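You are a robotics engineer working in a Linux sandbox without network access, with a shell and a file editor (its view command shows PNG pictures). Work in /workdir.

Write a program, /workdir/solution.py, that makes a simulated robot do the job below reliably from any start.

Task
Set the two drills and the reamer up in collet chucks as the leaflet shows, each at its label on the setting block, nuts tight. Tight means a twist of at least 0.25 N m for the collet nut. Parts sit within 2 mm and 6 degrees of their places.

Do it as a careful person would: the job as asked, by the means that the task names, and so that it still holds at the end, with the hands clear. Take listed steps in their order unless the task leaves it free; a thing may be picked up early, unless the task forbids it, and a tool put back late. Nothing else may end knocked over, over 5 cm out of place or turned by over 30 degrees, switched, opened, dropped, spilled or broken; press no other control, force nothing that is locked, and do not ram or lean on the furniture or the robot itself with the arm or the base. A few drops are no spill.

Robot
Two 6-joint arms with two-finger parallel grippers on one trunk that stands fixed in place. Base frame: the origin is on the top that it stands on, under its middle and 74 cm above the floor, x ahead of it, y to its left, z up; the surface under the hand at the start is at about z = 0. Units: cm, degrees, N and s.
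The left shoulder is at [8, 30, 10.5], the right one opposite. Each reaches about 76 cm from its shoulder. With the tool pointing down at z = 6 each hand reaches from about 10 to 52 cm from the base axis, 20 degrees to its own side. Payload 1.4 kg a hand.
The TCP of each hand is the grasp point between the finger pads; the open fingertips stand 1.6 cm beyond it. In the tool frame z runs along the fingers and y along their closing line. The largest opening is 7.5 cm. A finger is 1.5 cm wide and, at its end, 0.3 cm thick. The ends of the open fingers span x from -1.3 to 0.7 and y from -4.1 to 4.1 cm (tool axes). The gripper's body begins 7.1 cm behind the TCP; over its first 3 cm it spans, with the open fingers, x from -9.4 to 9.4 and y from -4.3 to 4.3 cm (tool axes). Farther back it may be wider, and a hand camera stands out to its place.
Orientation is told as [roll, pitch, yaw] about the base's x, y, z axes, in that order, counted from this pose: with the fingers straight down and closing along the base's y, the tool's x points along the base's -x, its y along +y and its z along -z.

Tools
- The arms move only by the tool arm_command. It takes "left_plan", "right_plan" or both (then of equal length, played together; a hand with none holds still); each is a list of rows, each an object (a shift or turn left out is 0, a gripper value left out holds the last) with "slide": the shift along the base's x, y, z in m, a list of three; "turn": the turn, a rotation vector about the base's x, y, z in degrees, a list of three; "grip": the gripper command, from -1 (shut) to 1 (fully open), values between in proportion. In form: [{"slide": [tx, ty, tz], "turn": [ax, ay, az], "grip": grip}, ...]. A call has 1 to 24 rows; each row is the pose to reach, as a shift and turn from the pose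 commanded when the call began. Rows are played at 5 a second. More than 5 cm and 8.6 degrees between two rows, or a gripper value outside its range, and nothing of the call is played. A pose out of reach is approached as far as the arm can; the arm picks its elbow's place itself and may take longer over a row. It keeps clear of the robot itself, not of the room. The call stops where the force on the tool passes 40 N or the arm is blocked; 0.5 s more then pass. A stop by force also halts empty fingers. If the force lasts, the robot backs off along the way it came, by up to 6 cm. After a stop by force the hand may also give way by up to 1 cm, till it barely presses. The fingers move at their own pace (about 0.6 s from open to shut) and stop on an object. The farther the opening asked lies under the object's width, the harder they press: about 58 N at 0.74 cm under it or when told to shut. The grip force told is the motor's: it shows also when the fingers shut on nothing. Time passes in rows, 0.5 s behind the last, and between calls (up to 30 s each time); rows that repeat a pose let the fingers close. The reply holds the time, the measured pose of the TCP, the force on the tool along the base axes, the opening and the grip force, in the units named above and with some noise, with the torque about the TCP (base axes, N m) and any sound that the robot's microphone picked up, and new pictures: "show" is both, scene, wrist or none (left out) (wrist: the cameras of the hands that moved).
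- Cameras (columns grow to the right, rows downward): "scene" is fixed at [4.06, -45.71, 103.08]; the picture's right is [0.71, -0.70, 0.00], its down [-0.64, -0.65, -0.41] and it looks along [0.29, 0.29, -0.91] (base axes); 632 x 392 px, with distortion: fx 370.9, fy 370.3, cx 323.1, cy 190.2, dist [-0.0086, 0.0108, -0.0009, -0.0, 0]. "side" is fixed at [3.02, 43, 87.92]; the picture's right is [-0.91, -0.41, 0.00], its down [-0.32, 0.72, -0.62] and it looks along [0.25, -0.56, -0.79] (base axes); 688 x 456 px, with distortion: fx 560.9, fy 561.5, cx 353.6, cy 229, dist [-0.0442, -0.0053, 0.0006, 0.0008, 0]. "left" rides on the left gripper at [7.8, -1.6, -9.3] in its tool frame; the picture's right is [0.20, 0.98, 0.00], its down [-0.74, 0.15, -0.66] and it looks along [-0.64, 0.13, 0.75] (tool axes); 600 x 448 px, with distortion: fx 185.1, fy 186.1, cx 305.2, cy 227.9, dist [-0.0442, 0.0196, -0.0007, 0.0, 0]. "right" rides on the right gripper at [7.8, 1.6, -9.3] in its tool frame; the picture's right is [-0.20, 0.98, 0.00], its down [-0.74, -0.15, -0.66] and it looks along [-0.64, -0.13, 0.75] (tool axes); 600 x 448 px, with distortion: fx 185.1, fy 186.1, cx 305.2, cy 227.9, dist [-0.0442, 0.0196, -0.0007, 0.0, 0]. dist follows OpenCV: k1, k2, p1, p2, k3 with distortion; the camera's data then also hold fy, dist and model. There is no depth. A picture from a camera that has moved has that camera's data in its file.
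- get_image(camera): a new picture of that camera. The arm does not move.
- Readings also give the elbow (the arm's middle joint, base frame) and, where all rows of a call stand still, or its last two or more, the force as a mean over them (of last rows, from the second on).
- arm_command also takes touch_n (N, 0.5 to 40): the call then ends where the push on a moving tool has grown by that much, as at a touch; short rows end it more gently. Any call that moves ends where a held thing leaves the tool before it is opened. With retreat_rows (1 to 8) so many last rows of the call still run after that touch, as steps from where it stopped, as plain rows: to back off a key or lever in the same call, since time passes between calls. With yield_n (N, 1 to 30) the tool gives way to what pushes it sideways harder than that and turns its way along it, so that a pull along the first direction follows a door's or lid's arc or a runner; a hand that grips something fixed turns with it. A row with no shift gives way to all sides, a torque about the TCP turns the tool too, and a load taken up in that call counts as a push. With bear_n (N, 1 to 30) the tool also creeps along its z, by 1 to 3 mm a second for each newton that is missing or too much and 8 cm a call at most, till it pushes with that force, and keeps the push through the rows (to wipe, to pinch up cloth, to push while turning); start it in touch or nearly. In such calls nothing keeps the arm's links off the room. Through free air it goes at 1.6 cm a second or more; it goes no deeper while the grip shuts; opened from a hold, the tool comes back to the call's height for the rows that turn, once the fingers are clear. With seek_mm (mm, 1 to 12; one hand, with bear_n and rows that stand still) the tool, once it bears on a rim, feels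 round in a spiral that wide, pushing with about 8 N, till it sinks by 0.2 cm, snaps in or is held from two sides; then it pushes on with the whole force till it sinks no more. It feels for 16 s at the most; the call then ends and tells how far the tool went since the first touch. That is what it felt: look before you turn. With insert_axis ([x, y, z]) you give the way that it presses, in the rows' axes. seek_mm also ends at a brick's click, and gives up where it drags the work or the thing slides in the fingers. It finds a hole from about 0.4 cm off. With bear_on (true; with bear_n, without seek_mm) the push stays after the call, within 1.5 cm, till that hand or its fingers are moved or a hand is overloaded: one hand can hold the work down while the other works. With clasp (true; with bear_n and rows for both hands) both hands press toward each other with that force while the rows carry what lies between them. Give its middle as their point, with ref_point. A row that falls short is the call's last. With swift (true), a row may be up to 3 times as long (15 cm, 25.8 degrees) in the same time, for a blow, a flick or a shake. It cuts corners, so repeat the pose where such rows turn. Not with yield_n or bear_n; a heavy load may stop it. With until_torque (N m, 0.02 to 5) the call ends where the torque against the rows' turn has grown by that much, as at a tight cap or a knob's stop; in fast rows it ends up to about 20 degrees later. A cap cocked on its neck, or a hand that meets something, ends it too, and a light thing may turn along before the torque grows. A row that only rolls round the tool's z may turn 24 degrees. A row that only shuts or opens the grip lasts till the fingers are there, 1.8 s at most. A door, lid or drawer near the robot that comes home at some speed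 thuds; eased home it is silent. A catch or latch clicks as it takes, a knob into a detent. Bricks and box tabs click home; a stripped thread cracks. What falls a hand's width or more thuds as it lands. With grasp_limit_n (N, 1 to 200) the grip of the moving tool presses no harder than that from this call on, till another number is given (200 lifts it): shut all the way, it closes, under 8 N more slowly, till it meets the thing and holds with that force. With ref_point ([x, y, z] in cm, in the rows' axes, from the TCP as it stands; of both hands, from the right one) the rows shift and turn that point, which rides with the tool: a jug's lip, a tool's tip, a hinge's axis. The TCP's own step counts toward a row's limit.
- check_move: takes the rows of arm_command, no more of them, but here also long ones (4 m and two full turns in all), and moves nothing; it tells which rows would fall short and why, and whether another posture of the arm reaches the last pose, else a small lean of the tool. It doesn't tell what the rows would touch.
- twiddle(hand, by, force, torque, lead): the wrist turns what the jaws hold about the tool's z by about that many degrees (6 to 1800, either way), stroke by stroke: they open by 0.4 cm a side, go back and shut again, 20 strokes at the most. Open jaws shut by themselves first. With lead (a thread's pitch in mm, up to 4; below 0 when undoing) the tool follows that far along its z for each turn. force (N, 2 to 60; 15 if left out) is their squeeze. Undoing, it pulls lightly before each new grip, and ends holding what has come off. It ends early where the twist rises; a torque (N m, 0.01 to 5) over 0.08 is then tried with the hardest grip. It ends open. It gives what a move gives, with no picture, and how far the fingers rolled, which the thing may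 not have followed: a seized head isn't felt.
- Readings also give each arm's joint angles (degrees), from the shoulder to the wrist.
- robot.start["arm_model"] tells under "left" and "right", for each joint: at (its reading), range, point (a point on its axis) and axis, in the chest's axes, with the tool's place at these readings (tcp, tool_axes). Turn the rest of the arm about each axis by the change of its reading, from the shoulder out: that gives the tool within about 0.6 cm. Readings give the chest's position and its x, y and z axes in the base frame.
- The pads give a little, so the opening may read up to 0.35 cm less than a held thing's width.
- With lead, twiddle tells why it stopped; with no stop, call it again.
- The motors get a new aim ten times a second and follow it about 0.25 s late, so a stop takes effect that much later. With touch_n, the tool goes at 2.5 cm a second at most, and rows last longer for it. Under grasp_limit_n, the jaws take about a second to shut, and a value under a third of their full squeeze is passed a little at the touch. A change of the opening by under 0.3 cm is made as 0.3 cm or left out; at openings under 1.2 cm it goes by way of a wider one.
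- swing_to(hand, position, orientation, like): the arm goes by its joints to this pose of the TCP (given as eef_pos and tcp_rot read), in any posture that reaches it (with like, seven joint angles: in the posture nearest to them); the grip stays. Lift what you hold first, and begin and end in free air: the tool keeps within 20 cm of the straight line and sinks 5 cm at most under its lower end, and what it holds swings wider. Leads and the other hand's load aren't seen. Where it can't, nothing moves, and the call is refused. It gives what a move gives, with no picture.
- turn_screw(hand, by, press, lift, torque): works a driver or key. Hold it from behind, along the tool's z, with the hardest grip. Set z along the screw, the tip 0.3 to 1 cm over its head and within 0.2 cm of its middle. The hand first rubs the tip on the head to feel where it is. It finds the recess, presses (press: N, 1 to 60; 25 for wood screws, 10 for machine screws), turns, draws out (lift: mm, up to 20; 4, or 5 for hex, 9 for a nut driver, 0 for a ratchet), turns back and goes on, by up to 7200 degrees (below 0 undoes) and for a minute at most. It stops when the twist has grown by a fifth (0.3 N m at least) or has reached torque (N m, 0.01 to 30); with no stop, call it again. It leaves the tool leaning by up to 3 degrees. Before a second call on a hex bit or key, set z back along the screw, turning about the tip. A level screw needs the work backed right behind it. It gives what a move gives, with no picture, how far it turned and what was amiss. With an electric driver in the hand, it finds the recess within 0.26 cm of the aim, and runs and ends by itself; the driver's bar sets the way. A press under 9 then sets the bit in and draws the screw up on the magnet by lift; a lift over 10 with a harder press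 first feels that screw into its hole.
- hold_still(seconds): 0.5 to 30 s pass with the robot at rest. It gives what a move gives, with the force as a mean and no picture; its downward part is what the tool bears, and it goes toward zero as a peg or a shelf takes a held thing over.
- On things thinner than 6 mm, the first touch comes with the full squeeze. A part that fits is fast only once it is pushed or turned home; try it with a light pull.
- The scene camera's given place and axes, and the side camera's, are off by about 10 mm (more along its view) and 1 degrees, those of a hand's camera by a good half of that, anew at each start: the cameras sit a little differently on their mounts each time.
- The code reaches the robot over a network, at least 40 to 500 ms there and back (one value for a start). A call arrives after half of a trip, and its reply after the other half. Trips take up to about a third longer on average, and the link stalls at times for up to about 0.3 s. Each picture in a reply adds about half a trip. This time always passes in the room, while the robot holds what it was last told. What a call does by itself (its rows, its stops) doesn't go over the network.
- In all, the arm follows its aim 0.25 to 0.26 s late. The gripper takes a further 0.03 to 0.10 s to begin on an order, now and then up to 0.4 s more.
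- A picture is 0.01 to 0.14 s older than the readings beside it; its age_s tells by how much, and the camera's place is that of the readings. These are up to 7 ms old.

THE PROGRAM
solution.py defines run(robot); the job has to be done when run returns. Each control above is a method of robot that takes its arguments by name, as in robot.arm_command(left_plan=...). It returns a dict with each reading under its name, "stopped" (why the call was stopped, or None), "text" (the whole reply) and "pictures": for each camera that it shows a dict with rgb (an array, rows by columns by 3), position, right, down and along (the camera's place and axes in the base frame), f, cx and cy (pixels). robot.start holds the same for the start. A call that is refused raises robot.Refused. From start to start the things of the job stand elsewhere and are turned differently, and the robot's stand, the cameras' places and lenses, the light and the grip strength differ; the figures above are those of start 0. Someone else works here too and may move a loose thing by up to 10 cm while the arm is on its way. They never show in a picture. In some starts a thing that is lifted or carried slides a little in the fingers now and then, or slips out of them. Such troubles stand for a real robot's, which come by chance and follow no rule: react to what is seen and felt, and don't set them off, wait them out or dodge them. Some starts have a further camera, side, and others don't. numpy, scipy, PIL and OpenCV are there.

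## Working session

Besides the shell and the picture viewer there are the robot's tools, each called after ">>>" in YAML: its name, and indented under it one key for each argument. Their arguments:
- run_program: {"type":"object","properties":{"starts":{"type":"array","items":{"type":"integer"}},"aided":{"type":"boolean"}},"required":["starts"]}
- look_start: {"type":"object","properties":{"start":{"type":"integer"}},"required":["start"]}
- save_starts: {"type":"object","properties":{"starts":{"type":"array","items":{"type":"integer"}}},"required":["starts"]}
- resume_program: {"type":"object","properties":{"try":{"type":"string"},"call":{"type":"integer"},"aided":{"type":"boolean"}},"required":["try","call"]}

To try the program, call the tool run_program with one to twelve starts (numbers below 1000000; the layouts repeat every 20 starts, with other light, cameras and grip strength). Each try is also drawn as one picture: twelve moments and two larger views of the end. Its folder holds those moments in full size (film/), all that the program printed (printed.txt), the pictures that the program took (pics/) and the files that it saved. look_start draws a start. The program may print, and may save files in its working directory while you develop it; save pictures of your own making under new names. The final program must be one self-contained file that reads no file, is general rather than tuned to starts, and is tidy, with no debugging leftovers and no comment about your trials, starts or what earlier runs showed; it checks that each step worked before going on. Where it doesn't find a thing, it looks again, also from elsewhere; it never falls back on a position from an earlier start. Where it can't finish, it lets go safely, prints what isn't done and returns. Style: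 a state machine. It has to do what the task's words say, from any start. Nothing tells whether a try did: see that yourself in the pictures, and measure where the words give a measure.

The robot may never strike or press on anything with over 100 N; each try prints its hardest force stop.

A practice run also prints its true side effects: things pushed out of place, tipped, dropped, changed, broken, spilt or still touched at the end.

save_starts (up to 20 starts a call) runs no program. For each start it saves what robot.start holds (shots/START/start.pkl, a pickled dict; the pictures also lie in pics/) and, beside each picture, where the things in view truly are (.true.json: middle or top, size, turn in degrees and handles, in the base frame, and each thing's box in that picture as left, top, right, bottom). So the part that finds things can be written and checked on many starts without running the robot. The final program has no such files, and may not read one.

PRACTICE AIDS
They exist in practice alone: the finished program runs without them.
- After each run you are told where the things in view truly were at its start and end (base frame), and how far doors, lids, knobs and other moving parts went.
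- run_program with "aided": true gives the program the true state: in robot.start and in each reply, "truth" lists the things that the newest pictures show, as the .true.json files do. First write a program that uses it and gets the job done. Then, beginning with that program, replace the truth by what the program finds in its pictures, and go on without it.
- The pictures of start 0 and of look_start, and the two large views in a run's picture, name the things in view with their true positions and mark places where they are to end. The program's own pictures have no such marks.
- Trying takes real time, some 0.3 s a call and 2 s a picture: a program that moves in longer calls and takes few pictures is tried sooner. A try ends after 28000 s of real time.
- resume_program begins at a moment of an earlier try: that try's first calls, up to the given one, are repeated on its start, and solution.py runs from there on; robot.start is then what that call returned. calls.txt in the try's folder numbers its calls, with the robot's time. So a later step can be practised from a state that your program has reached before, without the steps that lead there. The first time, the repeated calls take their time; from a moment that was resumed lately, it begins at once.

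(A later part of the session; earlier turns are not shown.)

```bash
cd /workdir && cat src/30_vision* src/40_belief* src/45_search*
```

```text
# ---------------------------------------------------------------- pictures

def grid(xs, ys, step, z=0.0):
    return np.stack(np.meshgrid(np.arange(xs[0], xs[1] + 1e-6, step), np.arange(ys[0], ys[1] + 1e-6, step), [z]), -1).reshape(-1, 3)


class View:
    """One picture with its lens; the colours are scaled by those of the bench top."""
    BENCH = vec(78, 95, 115)

    def __init__(self, camera, picture, posture):
        self.camera, self.posture = camera, posture
        self.size = vec(*np.shape(picture['rgb'])[1::-1])
        self.focal = vec(picture['f'], picture.get('fy', picture['f']))
        self.middle = vec(picture['cx'], picture['cy'])
        self.dist = np.array(picture.get('dist', np.zeros(5)), float)
        self.image = np.asarray(picture['rgb'], np.float32)
        self.image *= (self.BENCH / self.bench_colour()).astype(np.float32)
        self.blurs = {0: self.image}

    def bench_colour(self):
        """The bluest wide patch of the bench in view; failing that, what this camera saw before."""
        points = self.camera.pose.local(grid((0, 56), (-66, 50), 1.0))
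        colours = sample(self.image, self.pixels(points[self.frames(points)])) + 1
        if len(colours) > 300:
            blueness = np.log(colours[:, 2] / colours[:, 0])
            top = np.percentile(blueness, 85)
            if self.camera.bench is None or top > np.log(self.camera.bench[2] / self.camera.bench[0]) - 0.1:
                self.camera.bench = np.median(colours[np.abs(blueness - top + 0.03) < 0.08], 0)
        return self.BENCH if self.camera.bench is None else self.camera.bench

    def tint_maps(self, shaded):
        """How well each pixel passes for each tint, from -1 to 1; where shaded, dark means darker."""
        red, green, blue = np.log((self.blurred(0.6) + 4) / (self.BENCH + 4).astype(np.float32)).transpose(2, 0, 1)
        light, warm = (red + green + blue) / 3, red - blue
        black, neutral = np.tanh((-0.9 - light) / 0.15), np.tanh((warm - 0.13) / 0.06)
        solid = np.maximum(np.tanh((np.abs(warm) - 0.15) / 0.06), black)
        dark = np.maximum(black, np.minimum(neutral, np.tanh((-0.3 * shaded - light) / (0.2 + 0.15 * shaded))))
        return np.stack([-solid, solid, solid, np.minimum(neutral, np.tanh((light - 0.05) / 0.15)), dark,
                         np.tanh((red - green - 0.3 * (green - blue) - 0.35) / 0.08), np.tanh((-warm - 0.13) / 0.06),
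                         np.tanh((green - blue - 0.47) / 0.1)])

    def blurred(self, sigma):
        if sigma not in self.blurs:
            self.blurs[sigma] = cv2.GaussianBlur(self.image, (0, 0), sigma)
        return self.blurs[sigma]

    def pixels(self, points):
        """Where points given in the camera's frame appear."""
        depth = np.maximum(points[..., 2], 0.01)
        x, y = np.clip(points[..., 0] / depth, -4, 4), np.clip(points[..., 1] / depth, -4, 4)
        k1, k2, p1, p2, k3 = self.dist
        r = x * x + y * y
        bent = np.minimum(r, 4.5)
        scale = 1 + bent * (k1 + bent * (k2 + bent * k3))
        return np.stack([x * scale + 2 * p1 * x * y + p2 * (r + 2 * x * x),
                         y * scale + p1 * (r + 2 * y * y) + 2 * p2 * x * y], -1) * self.focal + self.middle

    def frames(self, points, border=4):
        """Which points given in the camera's frame fall inside the picture."""
        uv = self.pixels(points)
        ahead = (points[..., 2] > 2) & (np.abs(points[..., :2]).max(-1) < 2 * points[..., 2])
        return ahead & (uv > border).all(-1) & (uv < self.size - 1 - border).all(-1)

    def ends(self):
        """Where the lines of sight through every fourth pixel meet the bench."""
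        pose = self.camera.pose
        rays = self.rays(grid((1.5, self.size[0]), (1.5, self.size[1]), 4)[:, :2]) @ pose.R.T
        return pose.p + rays * (pose.p[2] / np.maximum(-rays[:, 2], 0.1))[:, None]

    def spread(self, values, grow):
        """A picture of values that are given for every fourth pixel, with the high ones grown."""
        small = values.astype(np.float32).reshape(int((self.size[1] + 2.5) / 4), -1)
        return cv2.dilate(cv2.resize(small, tuple(self.size.astype(int))), np.ones((grow, grow)))

    def rays(self, uv):
        matrix = np.array([[self.focal[0], 0, self.middle[0]], [0, self.focal[1], self.middle[1]], [0, 0, 1]])
        flat = cv2.undistortPointsIter(np.asarray(uv, float).reshape(-1, 1, 2), matrix, self.dist,
                                       None, None, (3, 30, 1e-5))[:, 0]
        return np.c_[flat, np.ones(len(flat))]


def sample(image, uv):
    """The image's values at any array of pixel places."""
    flat = np.asarray(uv, np.float32).reshape(-1, 2)
    grid = np.resize(flat, (len(flat) // 1024 + 1, 1024, 2))
    values = cv2.remap(image, grid, None, cv2.INTER_LINEAR, borderMode=cv2.BORDER_REPLICATE)
    return values.reshape(-1, *image.shape[2:])[:len(flat)].reshape(uv.shape[:-1] + image.shape[2:])


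def contrast(step, change):
    """How well colour steps across edges agree with the expected change."""
    signed = np.maximum(np.einsum('...c,...c', step, change), 0)
    return np.where(change.any(-1), signed, np.sqrt(np.einsum('...c,...c', step, step)))


@dataclass
class Fit:
    """A shape laid over a picture."""
    pose: Pose                 # of the shape, in the camera's frame
    offset: np.ndarray         # from the expected pose, in units of its uncertainty
    information: np.ndarray    # what the edges tell about that offset
    support: float             # the share of its outline that lies on edges
    length: float              # of the outline in view, in pixels


def merit(fit):
    return fit.support - 0.004 * fit.offset @ fit.offset if fit else 0.0


class Aligner:
    """Fits a shape's outline to a picture, starting from an uncertain pose."""
    SWELL = 0.35

    def __init__(self, view, shape, pose, spread, hidden):
        self.view, self.shape, self.pose, self.spread, self.hidden = view, shape, pose, spread, hidden

    def placed(self, offset):
        return self.pose.nudged(self.spread @ offset)

    def seen_edges(self, pose):
        edges = self.shape.outline(pose.local(np.zeros(3)))
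        edges = edges[self.view.frames(pose @ edges[:, :3])]
        return edges[~self.hidden(pose, edges[:, :3])] if len(edges) else edges

    def project(self, pose, edges):
        """Pixels, outward normals, pixels per cm along the edge, and pixel motion per offset."""
        steps = np.concatenate([np.zeros((1, len(edges), 3)), edges[None, :, 3:6],
                                np.broadcast_to(np.eye(3)[:, None], (3, len(edges), 3))])
        uv = self.view.pixels(pose @ (edges[:, :3] + 0.01 * steps))
        along, slide = (uv[1] - uv[0]) * 100, (uv[2:] - uv[0]).transpose(1, 2, 0) * 100
        scale = np.linalg.norm(along, axis=1) + 1e-9
        normals = np.c_[-along[:, 1], along[:, 0]] / scale[:, None]
        motion = np.concatenate([slide, np.cross(edges[:, None, :3], slide)], 2) @ self.spread
        return uv[0], normals, scale, motion

    def search(self, edges, doubt, keep):
        """The most promising offsets, by sampling from coarse to fine."""
        edges = edges[::len(edges) // 130 + 1]
        uv, normals, _, motion = self.project(self.pose, edges)
        across = np.einsum('nk,nkj->nj', normals, motion)
        rng = np.random.default_rng(0)
        offsets = rng.standard_normal((int(np.clip(30 * doubt ** 2, 200, 2500)), 6)) * 1.3
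        offsets[0] = 0
        for blur in [b for b in (3, 2) if doubt > 2 * b] + [1.2, 1.2]:
            places = uv + np.einsum('nkj,sj->snk', motion, offsets)
            image = self.view.blurred(blur)
            step = contrast(sample(image, places + normals * blur) - sample(image, places - normals * blur),
                            edges[:, 6:])
            score = (step / (step + 10)).mean(1) - 0.003 * (offsets ** 2).sum(1)
            best = []
            for i in np.argsort(-score)[:300]:
                if all(np.abs(across @ (offsets[i] - other)).mean() > 0.6 * blur for other in best):
                    best.append(offsets[i])
                    if len(best) == 10:
                        break
            local = np.linalg.cholesky(np.linalg.inv(np.eye(6) + across.T @ across / len(uv) / (0.5 * blur) ** 2))
            offsets = np.vstack([best, np.repeat(best, 50, 0) + rng.standard_normal((50 * len(best), 6)) @ local.T])
        return best[:keep]

    def nearest_edges(self, uv, normals, change, sigma):
        """For each point the distance to the likeliest edge along its normal, and that edge's weight."""
        reach = int(max(5 * sigma, 5)) + 2
        steps = np.arange(-reach, reach + 1) * 0.5
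        places = uv[:, None] + steps[:, None] * normals[:, None]
        along = (normals[:, ::-1] * (1, -1))[:, None]
        profile = sample(self.view.image, np.stack([places - along, places, places + along])).mean(0)
        slope = contrast(profile[:, 2:] - profile[:, :-2], change[:, None])
        before, peak, after, steps = slope[:, :-2], slope[:, 1:-1], slope[:, 2:], steps[2:-2]
        score = ((peak >= before) & (peak > after)) * peak / (peak + 12) * np.exp(-0.5 * (steps / sigma) ** 2)
        at = np.arange(len(uv)), score.argmax(1)
        before, peak, after = before[at], peak[at], after[at]
        distance = steps[at[1]] + np.clip(0.25 * (before - after) / np.minimum(before - 2 * peak + after, -1e-6), -1, 1)
        return distance, (score[at] > 0) * peak ** 2 / (peak ** 2 + 40)

    def refine(self, offset, sigmas):
        """Pull the outline onto the edges. It may also swell as a whole, since blur shifts them."""
        edges = self.seen_edges(self.placed(offset))
        if len(edges) < 8:
            return None
        state = np.r_[offset, 0]
        for sigma in sigmas:
            pose = self.placed(state[:6])
            uv, normals, _, motion = self.project(pose, edges)
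            pixels_per_cm = np.median(self.view.focal[0] / (pose @ edges[:, :3])[:, 2])
            sigma = np.hypot(sigma, 0.05 * pixels_per_cm)
            distance, weight = self.nearest_edges(uv + normals * state[6] * self.SWELL, normals, edges[:, 6:], sigma)
            gaps = np.linalg.norm(np.diff(uv, axis=0), axis=1)
            span = np.minimum(np.minimum(np.r_[gaps, 6], np.r_[6, gaps]), 6) + 0.01
            weight = weight / (1 + (distance / (0.7 * sigma)) ** 2) ** 2
            trust = weight * span / max(12, span.sum() / 40) / 0.25 ** 2
            across = np.c_[np.einsum('nk,nkj->nj', normals, motion), np.full(len(uv), self.SWELL)]
            told = across.T @ (across * trust[:, None])
            state = state + np.linalg.solve(told + np.eye(7), across.T @ (trust * distance) - state)
        information = told[:6, :6] - np.outer(told[6, :6], told[6, :6]) / (told[6, 6] + 1)
        return Fit(self.placed(state[:6]), state[:6], information, (weight @ span) / span.sum(), span.sum())

    def run(self, tries=3):
        edges = self.seen_edges(self.pose)
        if len(edges) < 8:
            return None
        _, normals, _, motion = self.project(self.pose, edges)
        doubt = np.sqrt((np.einsum('nk,nkj->nj', normals, motion) ** 2).sum(1).mean())
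        starts = self.search(edges, doubt, tries) if doubt > 1.0 else [np.zeros(6)]
        fits = [self.refine(start, (2, 1.5, 1.2, 1, 1)) for start in starts]
        return max(filter(None, fits), key=merit, default=None)


# ---------------------------------------------------------------- what is believed about the cell

def spread_of(shift, turn):
    """Standard deviations of a pose: cm and degrees, one number or three each."""
    return np.r_[np.broadcast_to(shift, 3), np.broadcast_to(turn, 3) * DEG]


def doubt(shape, R, shift, turn, spin=0.0, pivot=None):
    """The spread of a shape's pose: along and about its carrier's axes, and about its own axis."""
    turns = np.c_[R.T * turn, Z * spin] * DEG
    turns[2] *= not shape.round
    return np.block([[R.T * shift, skew(shape.centre if pivot is None else pivot) @ turns], [np.zeros((3, 3)), turns]])


class Filter:
    """One Kalman filter over the errors of the arms, the cameras and every thing's pose."""

    def __init__(self):
        self.covariance = np.zeros((0, 0))
        self.members = []

    def enrol(self, member, deviations):
        start = len(self.covariance)
        member.slot = slice(start, start + len(deviations))
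        self.covariance = np.pad(self.covariance, (0, len(deviations)))
        self.members.append(member)
        self.reset(member.slot, deviations)

    def reset(self, slot, deviations, kept=0.0):
        self.covariance[slot] *= kept
        self.covariance[:, slot] *= kept
        self.loosen(slot, np.asarray(deviations) * np.sqrt(1 - kept * kept))

    def loosen(self, slot, deviations):
        deviations = np.diag(deviations) if np.ndim(deviations) == 1 else deviations
        self.covariance[slot, slot] += deviations @ deviations.T

    @contextmanager
    def supposing(self):
        """Whatever is taken in meanwhile is forgotten afterwards."""
        covariance, states = self.covariance.copy(), [dict(vars(member)) for member in self.members]
        yield
        self.covariance = covariance
        for member, state in zip(self.members, states):
            vars(member).update(state)

    def blank(self):
        return np.zeros((6, len(self.covariance)))

    def spread(self, jacobian):
        return np.linalg.cholesky(jacobian @ self.covariance @ jacobian.T + np.diag([1e-6] * 3 + [1e-8] * 3))

    def absorb(self, jacobian, spread, fit):
        gain = np.linalg.solve(spread, jacobian @ self.covariance).T
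        self.covariance -= gain @ (np.eye(6) - np.linalg.inv(np.eye(6) + fit.information)) @ gain.T
        self.correct(gain @ fit.offset)

    def observe(self, row, surprise, deviation):
        """Take in one measured number, which depends on the errors as the row tells."""
        gain = self.covariance @ row / (row @ self.covariance @ row + deviation ** 2)
        self.covariance -= np.outer(gain, row @ self.covariance)
        self.correct(gain * surprise)

    def correct(self, correction):
        for member in self.members:
            member.correct(correction[member.slot])


class Thing:
    """A rigid thing, placed in the base frame or carried by an arm."""

    def __init__(self, kalman, name, shape, placement, deviations, carrier=None):
        self.kalman, self.name, self.shape = kalman, name, shape
        self.placement, self.carrier = placement, carrier
        kalman.enrol(self, deviations)

    @property
    def pose(self):
        return self.carrier.pose @ self.placement if self.carrier else self.placement

    @property
    def centre(self):
        return self.pose @ self.shape.centre

    def put(self, placement, deviations, carrier=None):
        self.placement, self.carrier = placement, carrier
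        self.kalman.reset(self.slot, deviations)

    def correct(self, twist):
        self.placement = self.placement.nudged(twist)

    def jacobian(self):
        matrix = self.carrier.jacobian() if self.carrier else self.kalman.blank()
        matrix[:, self.slot] = self.pose.twists()
        return matrix


class Camera(Thing):
    def __init__(self, kalman, name, placement, deviations, carrier=None):
        super().__init__(kalman, name, None, placement, deviations, carrier)
        self.bench = None


class Linkage:
    """Where a hand truly is, given its joint readings: a shifted foot, offsets, sag and play."""
    SAG = vec(0, 0.3, 0, -0.35, -0.3, -0.08)
    SAG_FREE = vec(0, 0, 100, 70, 90, 0)
    PLAY = vec(0.13, 0.1, 0.1, 0.14, 0.14, 0.16)

    def __init__(self, kalman, side):
        self.kalman, self.side = kalman, side
        self.errors = np.r_[np.zeros(12), self.SAG, np.zeros(6)]
        self.q = self.pose = None
        kalman.enrol(self, np.r_[spread_of((0.7, 0.5, 0.25), (0.4, 0.7, 0.3)),
                                 0.7, 0.7, 0.7, 1.6, 1.6, 1.6, np.full(6, 0.15), self.PLAY])

    def solve(self, q):
        e = self.errors
        tool, places, axes = chain(self.side, q + e[6:12] + e[12:18] * (q - self.SAG_FREE) * DEG + e[18:])
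        base = Pose(foot(self.side) + e[:3], rotation(e[3:6])) @ Pose(-foot(self.side))
        return base @ tool, base @ places, axes @ base.R.T

    def move_to(self, q, play=None):
        if self.q is not None and np.abs(q - self.q).max() > 0.05:
            kept = 0.8 * np.exp(-np.abs(q - self.q).max() / 20)
            self.kalman.reset(slice(self.slot.stop - 6, self.slot.stop), self.PLAY, kept)
            play = self.errors[18:] * kept if play is None else play
        if play is not None:
            self.errors = np.r_[self.errors[:18], play]
        self.q = q
        self.correct(0)

    def correct(self, step):
        self.errors = self.errors + step
        self.pose, self.places, self.axes = self.solve(self.q)

    def jacobian(self):
        joints = np.vstack([np.cross(self.places, self.axes).T, self.axes.T]) * DEG
        matrix = self.kalman.blank()
        matrix[:, self.slot] = np.hstack([Pose(foot(self.side)).twists(), joints,
                                          joints * (self.q - self.SAG_FREE) * DEG, joints])
        return matrix

    def joints_for(self, tool):
        """The joint readings at which the hand truly has this pose, or None."""
        e = self.errors
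        base = Pose(foot(self.side) + e[:3], rotation(e[3:6])) @ Pose(-foot(self.side))
        q = joints_for(self.side, base.inverse @ tool)
        if q is None:
            return None
        return q - e[6:12] - e[12:18] * (q - e[6:12] - self.SAG_FREE) * DEG - e[18:]


# ---------------------------------------------------------------- searching pictures for things

@dataclass
class Rest:
    """A way of lying on the bench, and a spot on the thing that gives it away."""
    pose: Pose
    yaws: range
    anchor: np.ndarray
    tint: int
    spot: float
    most: int


ON_SIDE = about(X, 90)
RESTS = {BLOCK: [Rest(Pose(), range(0, 360, 4), vec(-3.02, -3.94, BLOCK_TOP), BLUE, 0.35, 30)],
         CHUCK_STAND: [Rest(Pose(), range(0, 180, 9), vec(0, 0, 4.6), LIGHT, 2.8, 500)],
         TOOL_STAND: [Rest(Pose(), range(0, 360, 12), vec(0, 0, 2.5), LIGHT, 4.0, 400)],
         LEAFLET: [Rest(Pose(), range(-150, -20, 6), vec(0, -8.2, 3), LIGHT, 1.0, 900)],
         NUT: [Rest(Pose(), range(1), vec(0, 0, 2.4), DARK, 1.4, 1000),
               Rest(Pose(2.03 * Z, ON_SIDE), range(0, 360, 30), vec(0, 0, 1.2), DARK, 0.9, 300),
               Rest(Pose(NUT_HEIGHT * Z, about(X, 180)), range(1), vec(0, 0, 0), DARK, 1.7, 300)],
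         CHUCK: [Rest(Pose(0.3 * Z), range(0, 180, 60), vec(0, 0, 5), DARK, 1.9, 500),
                 Rest(Pose(2.3 * Z, ON_SIDE), range(0, 360, 24), vec(0, 0, 4.8), DARK, 1.0, 400),
                 Rest(Pose(0.85 * Z, about(X, 70)), range(0, 360, 24), vec(0, 0, 4.8), DARK, 1.0, 150),
                 Rest(Pose(9 * Z, about(X, 180)), range(0, 180, 60), vec(0, 0, 4), DARK, 1.7, 200)]}
RESTS.update({collet: [Rest(Pose(0.1 * Z), range(1), vec(0, 0, 3.5), colour, 0.8, 200),
                       Rest(Pose(0.87 * Z, about(X, 81.5)), range(0, 360, 20), vec(0, 0, 3.0), colour, 0.4, 60),
                       Rest(Pose(3.5 * Z, about(X, 180)), range(1), vec(0, 0, 2.9), colour, 1.0, 100)]
              for collet, colour in zip(COLLETS, COLOURS)})
RESTS.update({tool: [Rest(Pose(radius * Z, ON_SIDE), range(0, 180, 6), vec(0, 0, 5), tint, 0.15, 400),
                     Rest(Pose(), range(1), vec(0, 0, 5), tint, 0.15, 400)]
              for tool, radius, tint in zip(TOOLS, TOOL_RADII, (YELLOW, DARK, SOLID))})
BOXES = (BLOCK, CHUCK_STAND, TOOL_STAND)


def at_rest(shape, pose):
    """Whether a shape lies or stands on the bare bench."""
    return abs((pose @ shape.corners)[:, 2].min()) < 0.3 and any(
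        abs(pose.axis[2] - rest.pose.axis[2]) < 0.03 for rest in RESTS[shape])


class Sight:
    """A picture prepared for searching: known things and the arms tell nothing, plain boxes are background."""

    def __init__(self, cell, view, but=()):
        self.view, self.pose = view, view.camera.pose
        eye, ends = self.pose.p, view.ends()
        things = [thing for thing in cell.things if thing not in but]
        boxes = [thing for thing in things if thing.shape in BOXES]
        shares, masked = np.ones(len(ends)), cell.hidden(view.camera, ends, [*but, *boxes])
        for thing in things:
            for solid in thing.shape.solids if thing in boxes else ():
                shares = np.minimum(shares, solid.entry(thing.pose.local(eye), thing.pose.local(ends), 0))
            for solid in thing.shape.marks:
                masked |= solid.hides(thing.pose.local(eye), thing.pose.local(ends), 0.1)
        on_box = view.spread(shares < 1, 3)
        maps = view.tint_maps(on_box)
        told = np.repeat(1 - view.spread(masked, 5)[None], len(maps), 0)
        told[:, [0, -1]] = told[:, :, [0, -1]] = 0
        maps[CLEAR] += on_box * (-maps[DARK] - maps[CLEAR])
        told[[SOLID, SHINY, LIGHT]] *= 1 - on_box
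        heights = view.spread((1 - shares) * eye[2], 3)
        told[CLEAR] *= cv2.morphologyEx(heights, cv2.MORPH_GRADIENT, np.ones((3, 3))) < 0.02
        heights = np.broadcast_to(np.minimum(heights / 10, 1), told.shape)
        self.atlas = (np.stack([maps * told, told, heights], -1) * 127 + 127.5).astype(np.uint8)
        self.atlas = self.atlas.reshape(-1, *self.atlas.shape[2:])

    def shows(self, points):
        return self.view.frames(self.pose.local(points), -40)

    def pixels(self, places, offsets):
        points = self.pose.local(places).astype(np.float32)[:, None] + (offsets @ self.pose.R).astype(np.float32)
        return np.clip(self.view.pixels(points), 0, self.view.size - 1)

    def read(self, places, offsets, tints):
        """Agreement with the tints, and how much is told, at the offsets from each place."""
        uv = self.pixels(places, offsets)
        uv[..., 1] += tints * self.view.size[1]
        values = sample(self.atlas, uv) / np.float32(127) - 1
        sharpness = np.minimum(self.view.focal[0] / np.linalg.norm(places - self.pose.p, axis=1) / 6, 1)
        in_front = np.maximum(places[:, 2:] + offsets[:, 2], 0) > values[..., 2] * 10 - 0.7
        return values[..., :2] * (sharpness[:, None] * in_front)[..., None]


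def likeness(sights, shape, R, places):
    """From -1 to 1: how well the colours of a shape, turned by R, fit the pictures at each of the places."""
    tints = shape.skin[:, 6]
    shine = np.where(tints == SHINY, np.clip(2 * shape.skin[:, 3:6] @ R[2], 0, 1), 1)
    groups = np.c_[tints != CLEAR, tints == CLEAR, tints == RESTS[shape][0].tint] * shine[:, None]
    sums = np.zeros((len(places), 2, 3))
    for sight in sights:
        near = sight.shows(places + R @ shape.centre)
        if near.any():
            ways = (sight.pose.p - places[near]) @ R - shape.centre
            weight = shape.shown[(ways @ SIGHT_LINES.T).argmax(1)]
            values = sight.read(places[near], shape.skin[:, :3] @ R.T, tints) * weight[..., None]
            sums[near] += values.transpose(0, 2, 1) @ groups / (weight @ groups + 0.1)[:, None]
    body, around, telltale = (sums[:, 0] / (sums[:, 1] + 0.25)).T
    return body - 0.4 * np.maximum(body - around, 0) - 0.6 * np.maximum(body - telltale, 0)


def crispness(sight, shape, R, places):
    """How well the outline of a shape, turned by R, lies on a picture's edges at each of some places close together."""
    middle = places.mean(0)[None]
    eye = (sight.pose.p - middle[0]) @ R
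    edges = shape.outline(eye)
    edges = edges[~np.any([solid.hides(eye, edges[:, :3], -0.07) for solid in shape.solids], 0)]
    offsets = edges[:, :3] @ R.T
    along = (sight.pixels(middle, offsets + 0.1 * edges[:, 3:6] @ R.T) - sight.pixels(middle, offsets))[0]
    normals = along[:, ::-1] * (-1.8, 1.8) / (np.linalg.norm(along, axis=1, keepdims=True) + 1e-6)
    uv, image = sight.pixels(places, offsets), sight.view.blurred(1.2)
    step = contrast(sample(image, uv + normals) - sample(image, uv - normals), edges[:, 6:])
    told = sight.read(places, offsets, np.full(len(edges), CLEAR))[..., 1]
    return ((step / (step + 10) - 0.3) * told).sum(1) / (len(edges) + 1)


def agreement(sights, shape, R, places):
    edges = np.mean([crispness(sight, shape, R, places) for sight in sights], 0)
    return 2 * edges + likeness(sights, shape, R, places) / 2


def fluting(cell, view, tool):
    """Evidence that a tool's flutes are at the end where they are believed to be: the shank looks as the middle."""
    pose, camera = tool.pose, view.camera
    across = unit(cross(Z, pose.local(camera.pose.p))) * tool.shape.corners[:, 0].max()
    along, aside = np.meshgrid(np.linspace(0, TOOL_LENGTH, 106), np.linspace(-0.75, 0.75, 7))
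    points = pose @ (np.outer(along, Z) + np.outer(aside, across))
    seen = (view.frames(camera.pose.local(points)) & ~cell.hidden(camera, points, [tool])).reshape(7, -1).all(0)
    ends = np.flatnonzero((seen & seen[::-1])[10:31]) + 10
    if len(ends) < 8 or not seen[47:59].all():
        return 0.0
    strip = np.log(sample(view.image, view.pixels(camera.pose.local(points))).sum(-1) + 30).reshape(7, -1)
    grooves = np.diff(cv2.GaussianBlur(strip, (9, 1), 2), 2, axis=0)
    twists = strip - cv2.GaussianBlur(strip, (21, 1), 5)
    return sum(weight * np.log((np.abs(odd[:, -1 - ends]).mean() + 0.004) / (np.abs(odd[:, ends]).mean() + 0.004))
               for weight, odd in ((1, grooves - grooves[:, 47:59].mean(1, keepdims=True)), (0.5, twists)))


def patches(sights, places, radius, tint):
    """From -1 to 1: how well a level ring at each of the places shows one tint."""
    sums = np.zeros((len(places), 2))
    for sight in sights:
        near = sight.shows(places)
        if near.any():
            sums[near] += sight.read(places[near], ring(radius, 0, 8)[:, :3], np.full(8, tint)).mean(1)
    return sums[:, 0] / (sums[:, 1] + 0.25)


def polish(sights, shape, pose, turn):
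    """Climb to the best place and heading nearby."""
    for scale in (0.6, 0.3, 0.15):
        shifts, best = grid((-1, 1), (-1, 1), 1) * scale, (-2, pose)
        for degrees in (0, -turn * scale, turn * scale) if turn else (0,):
            turned = pose.turned(about(Z, degrees), pose @ shape.centre)
            scores = likeness(sights, shape, turned.R, turned.p + shifts)
            if scores.max() > best[0]:
                best = scores.max(), turned.shifted(shifts[scores.argmax()])
        score, pose = best
    return score, pose


def search(sights, shape, places, count=1):
    """The likeliest poses of a shape resting at any of the places on the bench, with their scores."""
    found = []
    for rest in RESTS[shape]:
        anchors = places + Z * (rest.pose @ rest.anchor)[2]
        scores = patches(sights, anchors, rest.spot, rest.tint)
        anchors, scores = anchors[scores > -0.5], scores[scores > -0.5]
        if not len(anchors):
            continue
        if shape.reach < 8:
            scores -= np.maximum(patches(sights, anchors, 4.5, rest.tint) + 0.3, 0)
        anchors = anchors[np.argsort(-scores)[:rest.most]]
        turns = [about(Z, yaw) @ rest.pose.R for yaw in rest.yaws]
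        scores = np.array([likeness(sights, shape, R, anchors - R @ rest.anchor) for R in turns])
        best, scores = scores.argmax(0), scores.max(0)
        for _ in range(2 * count + 2):
            i = scores.argmax()
            if scores[i] < 0.05:
                break
            pose = Pose(anchors[i] - turns[best[i]] @ rest.anchor, turns[best[i]])
            found.append(polish(sights, shape, pose, rest.yaws.step if len(turns) > 1 else 0))
            scores[np.linalg.norm(anchors - anchors[i], axis=1) < 0.3 * shape.reach + 0.8] = -1
    chosen = []
    for score, pose in sorted(found, key=lambda item: -item[0]):
        if all(norm((pose @ shape.centre - other @ shape.centre)[:2]) > 3.9 for _, other in chosen):
            chosen.append((score, pose))
    return chosen[:count]
```

```bash
cd /workdir && cat src/50_cell* src/60_paths* src/70_chart*
```

```text
# ---------------------------------------------------------------- the robot in its cell

class Setback(Exception):
    """A step did not go as it should."""


def camera_pose(picture):
    axes = np.array([picture['right'], picture['down'], picture['along']], float).T
    left, _, right = np.linalg.svd(axes)
    return Pose(picture['position'], left @ right)


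def link_balls(tool, places):
    """Centres of balls that cover an arm's links, from the shoulder to the gripper's body."""
    stops = [*places[1:5], tool @ vec(-4.4, 0, -11)]
    return np.vstack([np.linspace(a, b, n, endpoint=False) for a, b, n in zip(stops, stops[1:], (7, 7, 2, 2))])


def near_rays(eye, points, centres, radius):
    """Which lines of sight pass within a radius of any of the centres."""
    sights, centres = points - eye, np.atleast_2d(centres) - eye
    lengths = (sights ** 2).sum(1)[:, None]
    dots = sights @ centres.T
    share = np.clip(dots / lengths, 0, 1)
    return ((centres ** 2).sum(1) - 2 * share * dots + share ** 2 * lengths < radius ** 2).any(1)


class Arm:
    """One arm: its readings, where its hand truly is, and its commands in true poses."""
    LINK_RADIUS = 4.6

    def __init__(self, cell, name):
        self.cell, self.name, self.side = cell, name, SIDES[name]
        self.linkage = Linkage(cell.kalman, self.side)
        self.hand = Thing(cell.kalman, 'hand', HandShape(self.side), Pose(), np.zeros(6), self.linkage)
        self.read(cell.robot.start)
        mount = self.reading.inverse @ camera_pose(cell.robot.start['pictures'][name])
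        self.camera = Camera(cell.kalman, name, mount, spread_of((0.45, 0.45, 0.6), 0.45), self.linkage)
        self.aim, self.held = self.reading, None

    @property
    def pose(self):
        return self.linkage.pose

    @property
    def width(self):
        return self.hand.shape.width

    @property
    def balls(self):
        return link_balls(self.pose, self.linkage.places)

    def read(self, reply):
        roll, pitch, yaw = reply[self.name + '_tcp_rot']
        self.reading = Pose(reply[self.name + '_eef_pos'], about(Z, yaw) @ about(Y, pitch) @ about(X, roll) @ DOWN)
        self.hand.shape.width = reply[self.name + '_width']
        self.force = np.array(reply.get(self.name + '_mean force', reply[self.name + '_contact_force']), float)
        self.torque = np.array(reply[self.name + '_wrist_torque'], float)
        q = joints_for(self.side, self.reading)
        self.linkage.move_to(np.delete(reply[self.name + '_joint angles'], 2) if q is None else q)

    def play(self, postures, opening=None, gain=1.0, show='none', **options):
        """Run through joint postures, one a row, making up for this share of the arm's present lag."""
        aims = [chain(self.side, q)[0] for q in postures]
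        while aims:
            base, rows = self.aim.toward(self.reading, gain), []
            count = int(max(np.divide(base.gap(aims[0]), (4.5, 8)))) + 1
            aims = [base.toward(aims[0], (i + 1) / count) for i in range(count)] + aims[1:]
            while aims and len(rows) < 24:
                self.aim = aims.pop(0)
                rows.append({'slide': ((self.aim.p - base.p) / 100).tolist(),
                             'turn': (rotation_vector(self.aim.R @ base.R.T) / DEG).tolist()})
                if opening is not None:
                    rows[-1]['grip'] = float(np.clip(opening / 3.75 - 1, -1, 1))
            reply = self.cell.take(self.cell.robot.arm_command(
                **{self.name + '_plan': rows}, show='none' if aims else show, **options))
            if reply['stopped']:
                self.aim, aims = self.reading, []
        if self.held and not self.held.hold.fits(self.width):
            raise Setback(f'the {self.held.name} has slipped out of the fingers')
        return reply

    def postures(self, poses):
        postures = [self.linkage.joints_for(pose) for pose in poses]
        if any(slack(q) < -1 for q in postures):
            raise Setback(f'the {self.name} arm cannot reach along its way')
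        return postures

    def glide(self, goal, step=2.5, rests=2, **options):
        """Go straight to a pose."""
        distance, degrees = self.pose.gap(goal)
        count = int(max(distance / step, degrees / 6)) + 1
        poses = [self.pose.toward(goal, (i + 1) / count) for i in range(count)]
        return self.play(self.postures(poses + [goal] * rests), **options)

    def grip(self, opening, **options):
        return self.play([self.linkage.q] * 3, opening, **options)


class Cell:
    """The robot, the things around it, and all that is known about where they are."""

    def __init__(self, robot):
        self.robot, self.kalman, self.things = robot, Filter(), []
        self.arms = [Arm(self, name) for name in SIDES]
        self.left, self.right = self.arms
        self.cameras = {arm.name: arm.camera for arm in self.arms}
        for name, picture in robot.start['pictures'].items():
            if name not in self.cameras:
                self.cameras[name] = Camera(self.kalman, name, camera_pose(picture), spread_of((0.9, 0.9, 1.3), 0.7))
        self.add('stand', ROBOT_STAND, Pose(), np.zeros(6))
        self.views = {}
        self.take(robot.start)

    def take(self, reply):
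        for arm in self.arms:
            if arm.name + '_eef_pos' in reply:
                arm.read(reply)
        self.views = {name: View(self.cameras[name], picture, self.posture)
                      for name, picture in (reply.get('pictures') or {}).items()}
        return reply

    def picture(self, name):
        if name not in self.views:
            self.take(self.robot.get_image(camera=name))
        return self.views[name]

    @property
    def posture(self):
        return [(arm.linkage.q, arm.linkage.errors[18:].copy(), arm.width) for arm in self.arms]

    def recall(self, views):
        """Go through earlier pictures, each with the arms as they stood for it."""
        now = self.posture
        for view in [*views, None]:
            for arm, (q, play, width) in zip(self.arms, view.posture if view else now):
                arm.linkage.move_to(q, play)
                arm.hand.shape.width = width
            if view:
                yield view

    def add(self, name, shape, pose, deviations):
        self.things.append(Thing(self.kalman, name, shape, pose, deviations))
        return self.things[-1]

    def hidden(self, camera, points, but=()):
        """Which points of the base frame the camera cannot see for hands, arms and things."""
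        eye, hidden = camera.pose.p, np.zeros(len(points), bool)
        for arm in self.arms:
            own = camera is arm.camera
            if not own:
                hidden |= near_rays(eye, points, [*arm.balls, arm.camera.pose.p], Arm.LINK_RADIUS + 1)
            near = near_rays(eye, points, arm.pose @ vec(-4, 0, -8), 15)
            if arm.hand not in but and near.any():
                hidden[near] |= arm.hand.shape.hides(arm.pose.local(eye), arm.pose.local(points[near]),
                                                     0.12 if own else 1.5)
        return hidden | self.behind_things(eye, points, but)

    def behind_things(self, eye, points, but=()):
        hidden = np.zeros(len(points), bool)
        for thing in self.things:
            if thing not in but:
                pose = thing.pose
                near = near_rays(eye, points, pose @ thing.shape.centre, thing.shape.reach)
                for solid in thing.shape.solids if near.any() else ():
                    hidden[near] |= solid.hides(pose.local(eye), pose.local(points[near]), -0.03)
        return hidden

    def align(self, view, thing):
        """Lay a thing's outline over a picture. Gives the fit and the means to accept it."""
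        camera = view.camera
        jacobian = np.linalg.solve(thing.pose.twists(), thing.jacobian() - camera.jacobian())
        spread = self.kalman.spread(jacobian)

        def hidden(pose, points):
            covered = self.hidden(camera, camera.pose @ pose @ points, [thing])
            for solid in thing.shape.solids:
                covered |= solid.hides(pose.local(np.zeros(3)), points, -0.07)
            return covered

        fit = Aligner(view, thing.shape, camera.pose.inverse @ thing.pose, spread, hidden).run()
        return fit, lambda: self.kalman.absorb(jacobian, spread, fit)

    def measure(self, view, thing, least=0.5):
        """Improve the belief by a thing's look in a picture; None if it is not seen there."""
        fit, accept = self.align(view, thing)
        if fit is None or fit.support < least or fit.length < 25:
            return None
        accept()
        return fit

    def track(self, view, thing, leeway, least, spins=(0,)):
        """Measure a thing that may have moved by about the leeway and turned by one of the spins."""
        steady = thing.placement, self.kalman.covariance.copy()
        options = [(max(merit(self.align(view, thing)[0]) + 0.08, least), *steady)]
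        self.kalman.loosen(thing.slot, leeway)
        for spin in spins:
            thing.placement = steady[0] @ Pose(R=about(Z, spin))
            options.append((merit(self.align(view, thing)[0]), thing.placement, self.kalman.covariance))
        _, thing.placement, self.kalman.covariance = max(options, key=lambda option: option[0])
        return self.measure(view, thing, least)


# ---------------------------------------------------------------- moving without touching

def facing_out(side, heading, radius, height, tilt=0.0, roll=0.0):
    """A tool pose at a bearing and distance from an arm's foot, leaning outward by so much."""
    R = about(Z, heading)
    return Pose(foot(side) + R @ vec(radius, 0, height), R @ about(Y, -tilt) @ about(Z, roll) @ DOWN)


class Room:
    """What one arm has to keep clear of, as a cloud of points."""

    def __init__(self, arm, but=(), alone=False):
        self.arm, self.load = arm, arm.held
        other, = (each for each in arm.cell.arms if each is not arm)
        clouds = [thing.pose @ thing.shape.cloud for thing in arm.cell.things
                  if thing not in but and thing is not arm.held]
        balls = np.vstack([other.balls, other.pose @ other.hand.shape.BALLS])[:0 if alone else None]
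        self.points = np.vstack([balls, *clouds])
        self.radii = np.where(np.arange(len(self.points)) < len(balls), Arm.LINK_RADIUS + 2, 0)
        self.tree = cKDTree(self.points)

    def hand_gap(self, tool, width):
        """Least distance from the gripper to anything; the fingertips may come closer to the bench."""
        shape = self.arm.hand.shape
        near = self.tree.query_ball_point(tool @ vec(-1, 0, -8), 17)
        gaps = shape.gaps(tool.local(self.points[near]), width) - self.radii[near]
        tips, rest = (tool.p[2] + (corners @ tool.R[2]).min() for corners in shape.extremes(width))
        return min(gaps.min(initial=5), 3 * tips, rest)

    def load_gap(self, shape, pose):
        near = self.tree.query_ball_point(pose @ shape.centre, shape.reach + 4)
        points = pose.local(self.points[near])
        gaps = np.min([solid.distance(points) for solid in shape.solids], 0) - self.radii[near]
        return min(gaps.min(initial=5), (shape.corners @ pose.R[2]).min() + pose.p[2])

    def link_gap(self, tool, places):
        balls = link_balls(tool, places)[5:]
        distance, nearest = self.tree.query(balls)
        return min((distance - self.radii[nearest]).min(), balls[:, 2].min()) - Arm.LINK_RADIUS + 1

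    def own_gap(self, tool, places, width):
        """Least distance from the gripper to its own arm's foot and upper arm."""
        corners = tool @ np.vstack(self.arm.hand.shape.extremes(width))
        return min(off_line(corners, places[0], places[0] + 8 * Z) - 6.2, off_line(corners, *places[1:3]) - 3.8)

    def gap(self, q, width):
        tool, places, _ = self.arm.linkage.solve(q)
        load = self.load_gap(self.load.shape, tool @ self.load.placement) if self.load else 5
        return min(self.hand_gap(tool, width), self.link_gap(tool, places), self.own_gap(tool, places, width), load)

    def sweep(self, a, b):
        """Postures from one to another, a row apart."""
        poses = [chain(self.arm.side, a + (b - a) * share)[0] for share in np.linspace(0, 1, 7)]
        gaps = np.array([p.gap(q) for p, q in zip(poses, poses[1:])]).max(0) * 6
        count = int(max(gaps[0] / 3.6, gaps[1] / 7.0, np.abs(b - a).max() / 9)) + 1
        return [a + (b - a) * (i + 1) / count for i in range(count)]

    def route(self, goal, width, growth):
        """Postures that lead to a goal, with room that grows so fast away from both ends; or None."""
        start, rng = self.arm.linkage.q, np.random.default_rng(1)
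        ends = [(chain(self.arm.side, q)[0], self.gap(q, width)) for q in (start, goal)]
        known = {}

        def roomy(q):
            tool = chain(self.arm.side, q)[0]
            need = min(2.2, *(gap - 0.25 + growth * max(tool.gap(end) @ vec(1, 0.15) - 3, 0) for end, gap in ends))
            return slack(q) > -1 and self.gap(q, width) >= need

        def free(a, b):
            key = (*a, *b)
            if key not in known:
                rows = np.array([a, *self.sweep(a, b)])
                known[key] = all(map(roomy, rows[1:])) and all(map(roomy, (rows[1:] + rows[:-1]) / 2))
            return known[key]

        def raised(q):
            tool = chain(self.arm.side, q)[0]
            backed = [joints_for(self.arm.side, tool.shifted(way * 4)) for way in (Z, -tool.axis)]
            return [q] + [np.clip(q + vec(0, -lift, 0, 0, 0, 0), JOINT_MIN + 3, None) for lift in (7, 15, 28)] + \
                [each for each in backed if slack(each) > 0] + [vec(q[0], -25, 100, 70, 90, q[5])]

        ways = [[start, a, b, goal] for a in raised(start) for b in raised(goal)]
        ways.sort(key=lambda way: sum(np.linalg.norm((a - b) * (1, 1.5, 1, 0.5, 0.4, 0.3)) for a, b in zip(way, way[1:])))
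        for _ in range(60):
            a, b = (raised(q)[rng.integers(4)] + rng.normal(0, 1, 6) * (10, 8, 10, 10, 15, 25) for q in (start, goal))
            ways.append([start, a, vec(a[0], -25, 100, 70, 90, a[5]), vec(b[0], -25, 100, 70, 90, b[5]), b, goal])
        for way in ways:
            legs = [(a, b) for a, b in zip(way, way[1:]) if np.abs(a - b).max() > 1e-6]
            if all(slack(q) > -1 for q in way[1:]) and all(free(a, b) for a, b in legs):
                return [q for a, b in legs for q in self.sweep(a, b)] or [goal]
        return None


def travel(arm, goal, opening=None, **options):
    """Take the hand through free air to a pose."""
    q = arm.linkage.joints_for(goal)
    routes = (Room(arm).route(q, max(arm.width, opening or 0), growth) for growth in (0.2, 0.05) if slack(q) > -1)
    rows = next(filter(None, routes), None)
    if rows is None:
        raise Setback(f'no free way for the {arm.name} arm')
    before = [arm.linkage.q, *rows][-2]
    reply = arm.play([*rows[:-1], before + (q - before) * 0.7, q, q], opening, **options)
    if reply['stopped']:
        raise Setback(f'the {arm.name} arm was stopped on its way: {reply["stopped"]}')


def park(arm):
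    goal = facing_out(arm.side, arm.side * 70, 19, 19, 8)
    if arm.pose.gap(goal)[0] > 3:
        travel(arm, goal, 7.5)


# ---------------------------------------------------------------- keeping track of things

class Part(Thing):
    """A chuck, collet, tool or nut."""

    def __init__(self, kalman, kind):
        super().__init__(kalman, kind.name, kind.shape, Pose(), np.zeros(6))
        self.kind = kind
        self.hold = None       # how the fingers have it
        self.station = None    # the label at which it has been set in
        self.tight = False
        self.flutes = 0.0      # the evidence that a lying tool is believed the right way round

    @property
    def spins(self):
        """The turns about its axis that a picture from afar does not tell apart."""
        return range(0, 180, 26) if self.shape is CHUCK else (0,)


@dataclass
class Seat:
    """Where a part is to be set down: in the block, in a chuck, or for a while on the bench."""
    placement: Pose
    entry: float = 0.5
    spins: range = range(0, 360, 15)
    carrier: Thing = None
    station: int = None

    def pose(self, spin=0, lift=0.0):
        pose = self.carrier.pose @ self.placement if self.carrier else self.placement
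        return Pose(pose.p + Z * lift, pose.R @ about(Z, spin))

    def misfit(self, part):
        """How far a part is beside the seat, how far above it, and how much it leans."""
        seat, pose = self.pose(), part.pose
        return norm((pose.p - seat.p)[:2]), (pose.p - seat.p)[2], angle(pose.axis, seat.axis)

    def holds(self, part):
        aside, above, lean = self.misfit(part)
        if part.shape is CHUCK and abs(wrap(bearing(part.pose.R[:, 0]) - bearing(self.pose().R[:, 0]), 180)) > 12:
            return False
        return aside < 0.7 and abs(above) < (1.2 if part.shape in TOOLS else 0.45) and lean < 7


class Chart:
    """The block, the stands and the parts, as far as they have been found."""

    def __init__(self, cell):
        self.cell = cell
        self.fixed, self.overview = {}, None
        self.parts = [Part(cell.kalman, kind) for step in STEPS for kind in step]

    @property
    def block(self):
        return self.fixed.get(BLOCK)

    @property
    def loose(self):
        return [part for part in self.parts if part.station is None and part in self.cell.things]

    @property
    def missing(self):
        return [part for part in self.parts if part not in self.cell.things]

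    def stack(self, station):
        """The parts set in at a label, from the chuck upward."""
        return [part for part in self.parts if part.station == station and station is not None]

    def seats(self, kind):
        """The empty seats that are ready for a part of this kind."""
        seats = []
        for station in range(3):
            stack = self.stack(station)
            if self.block and len(stack) < len(STEPS) and STEPS[len(stack)][station] is kind:
                socket = Pose(((station - 1) * SOCKET_PITCH, 0, BLOCK_TOP - SHANK))
                seats.append(Seat(Pose(Z * kind.seat), kind.entry, carrier=stack[0], station=station) if stack else
                             Seat(socket, kind.entry, range(0, 360, 180), self.block, station))
        return sorted(seats, key=lambda seat: seat.pose().p[1])

    def holes(self, shape):
        """Where a part of this shape may stand in a stand."""
        stand = self.fixed.get(CHUCK_STAND if shape is CHUCK else TOOL_STAND)
        holes = CHUCK_HOLES if shape is CHUCK else TOOL_HOLES if shape in TOOLS else COLLET_HOLES
        return [stand.pose @ hole for hole in holes] if stand and shape is not NUT else []

    def ground(self, points):
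        """The height of whatever stands on the bench at these points."""
        heights = np.zeros(len(points))
        for thing in self.cell.things:
            for solid in thing.shape.solids if thing.shape not in (LEAFLET, WALL) else ():
                heights = np.maximum(heights, Solid(thing.pose @ solid.corners).tops(points * (1, 1, 0)))
        return heights

    def admit(self, part, pose):
        """Enter a part at a found pose; an upright one stands in a hole or on the bench."""
        hole = next((hole for hole in self.holes(part.shape) if norm((hole - pose.p)[:2]) < 1.6), None)
        if pose.axis[2] > 0.99 and (hole is not None or pose.p[2] < 0.5):
            tilt = 2 if part.shape is CHUCK or part.shape in TOOLS else 0.2
            part.put(Pose(pose.p * (1, 1, 0) if hole is None else hole, pose.R),
                     doubt(part.shape, pose.R, (0.5, 0.5, 0.03), (tilt, tilt, 0), 12))
        else:
            rise, tilt = (0.15 if part.shape is CHUCK else 0.06, 2) if at_rest(part.shape, pose) else (0.4, 8)
            part.put(pose, doubt(part.shape, pose.R, (0.5, 0.5, rise), (tilt, tilt, 8), 12))
        if part not in self.cell.things:
            self.cell.things.append(part)

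    def settle(self, part, seat):
        """Enter a part as standing in a seat."""
        pose = Pose(seat.pose().p, turning(part.pose.axis, seat.pose().axis) @ part.pose.R)
        placement = seat.carrier.pose.inverse @ pose
        part.put(placement, doubt(part.shape, placement.R, (0.08, 0.08, 0.03), 0.5, 2), seat.carrier)
        part.station = seat.station

    def forget(self, thing):
        if thing in self.cell.things:
            self.cell.things.remove(thing)
        if thing in self.parts:
            thing.put(thing.pose, np.zeros(6))
            thing.station, thing.tight, thing.flutes = None, False, 0.0
        else:
            del self.fixed[thing.shape]

    def bearings(self, view):
        """Correct the camera's place by the fingers and by the large things in its picture."""
        for arm in self.cell.arms:
            if view.camera is arm.camera:
                self.cell.measure(view, arm.hand, 0.55)
        for thing in sorted(self.fixed.values(), key=lambda thing: norm(thing.centre - view.camera.pose.p)):
            if thing.shape is not LEAFLET:
                self.cell.measure(view, thing, 0.55)
        view.posture = self.cell.posture
        return view

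    def look(self, arm):
        return self.bearings(self.cell.picture(arm.name))

    def resemblance(self, view, part):
        """How well the colours in a picture agree with a part being where it is believed to be."""
        return likeness([Sight(self.cell, view, [part])], part.shape, part.pose.R, part.pose.p[None])[0]

    def read_flutes(self, view, part):
        """Turn the belief about a lying tool round if the pictures so far show its flutes at the other end."""
        if part.shape in TOOLS and part.pose.axis[2] < 0.95:
            part.flutes += fluting(self.cell, view, part)
            if part.flutes < 0:
                self.admit(part, part.pose @ Pose(Z * TOOL_LENGTH, about(X, 180)))
                part.flutes *= -1

    def recognise(self, view, part):
        """Whether a close picture shows a loose part at about its place, which it then corrects."""
        leeway = doubt(part.shape, part.pose.R, (0.8, 0.8, 0.05), (2, 2, 6), 8)
        fit = self.cell.track(view, part, leeway, 0.3, part.spins)
        if not fit or fit.support + self.resemblance(view, part) < part.kind.least + 0.1:
            return False
        self.read_flutes(view, part)
        return True
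```

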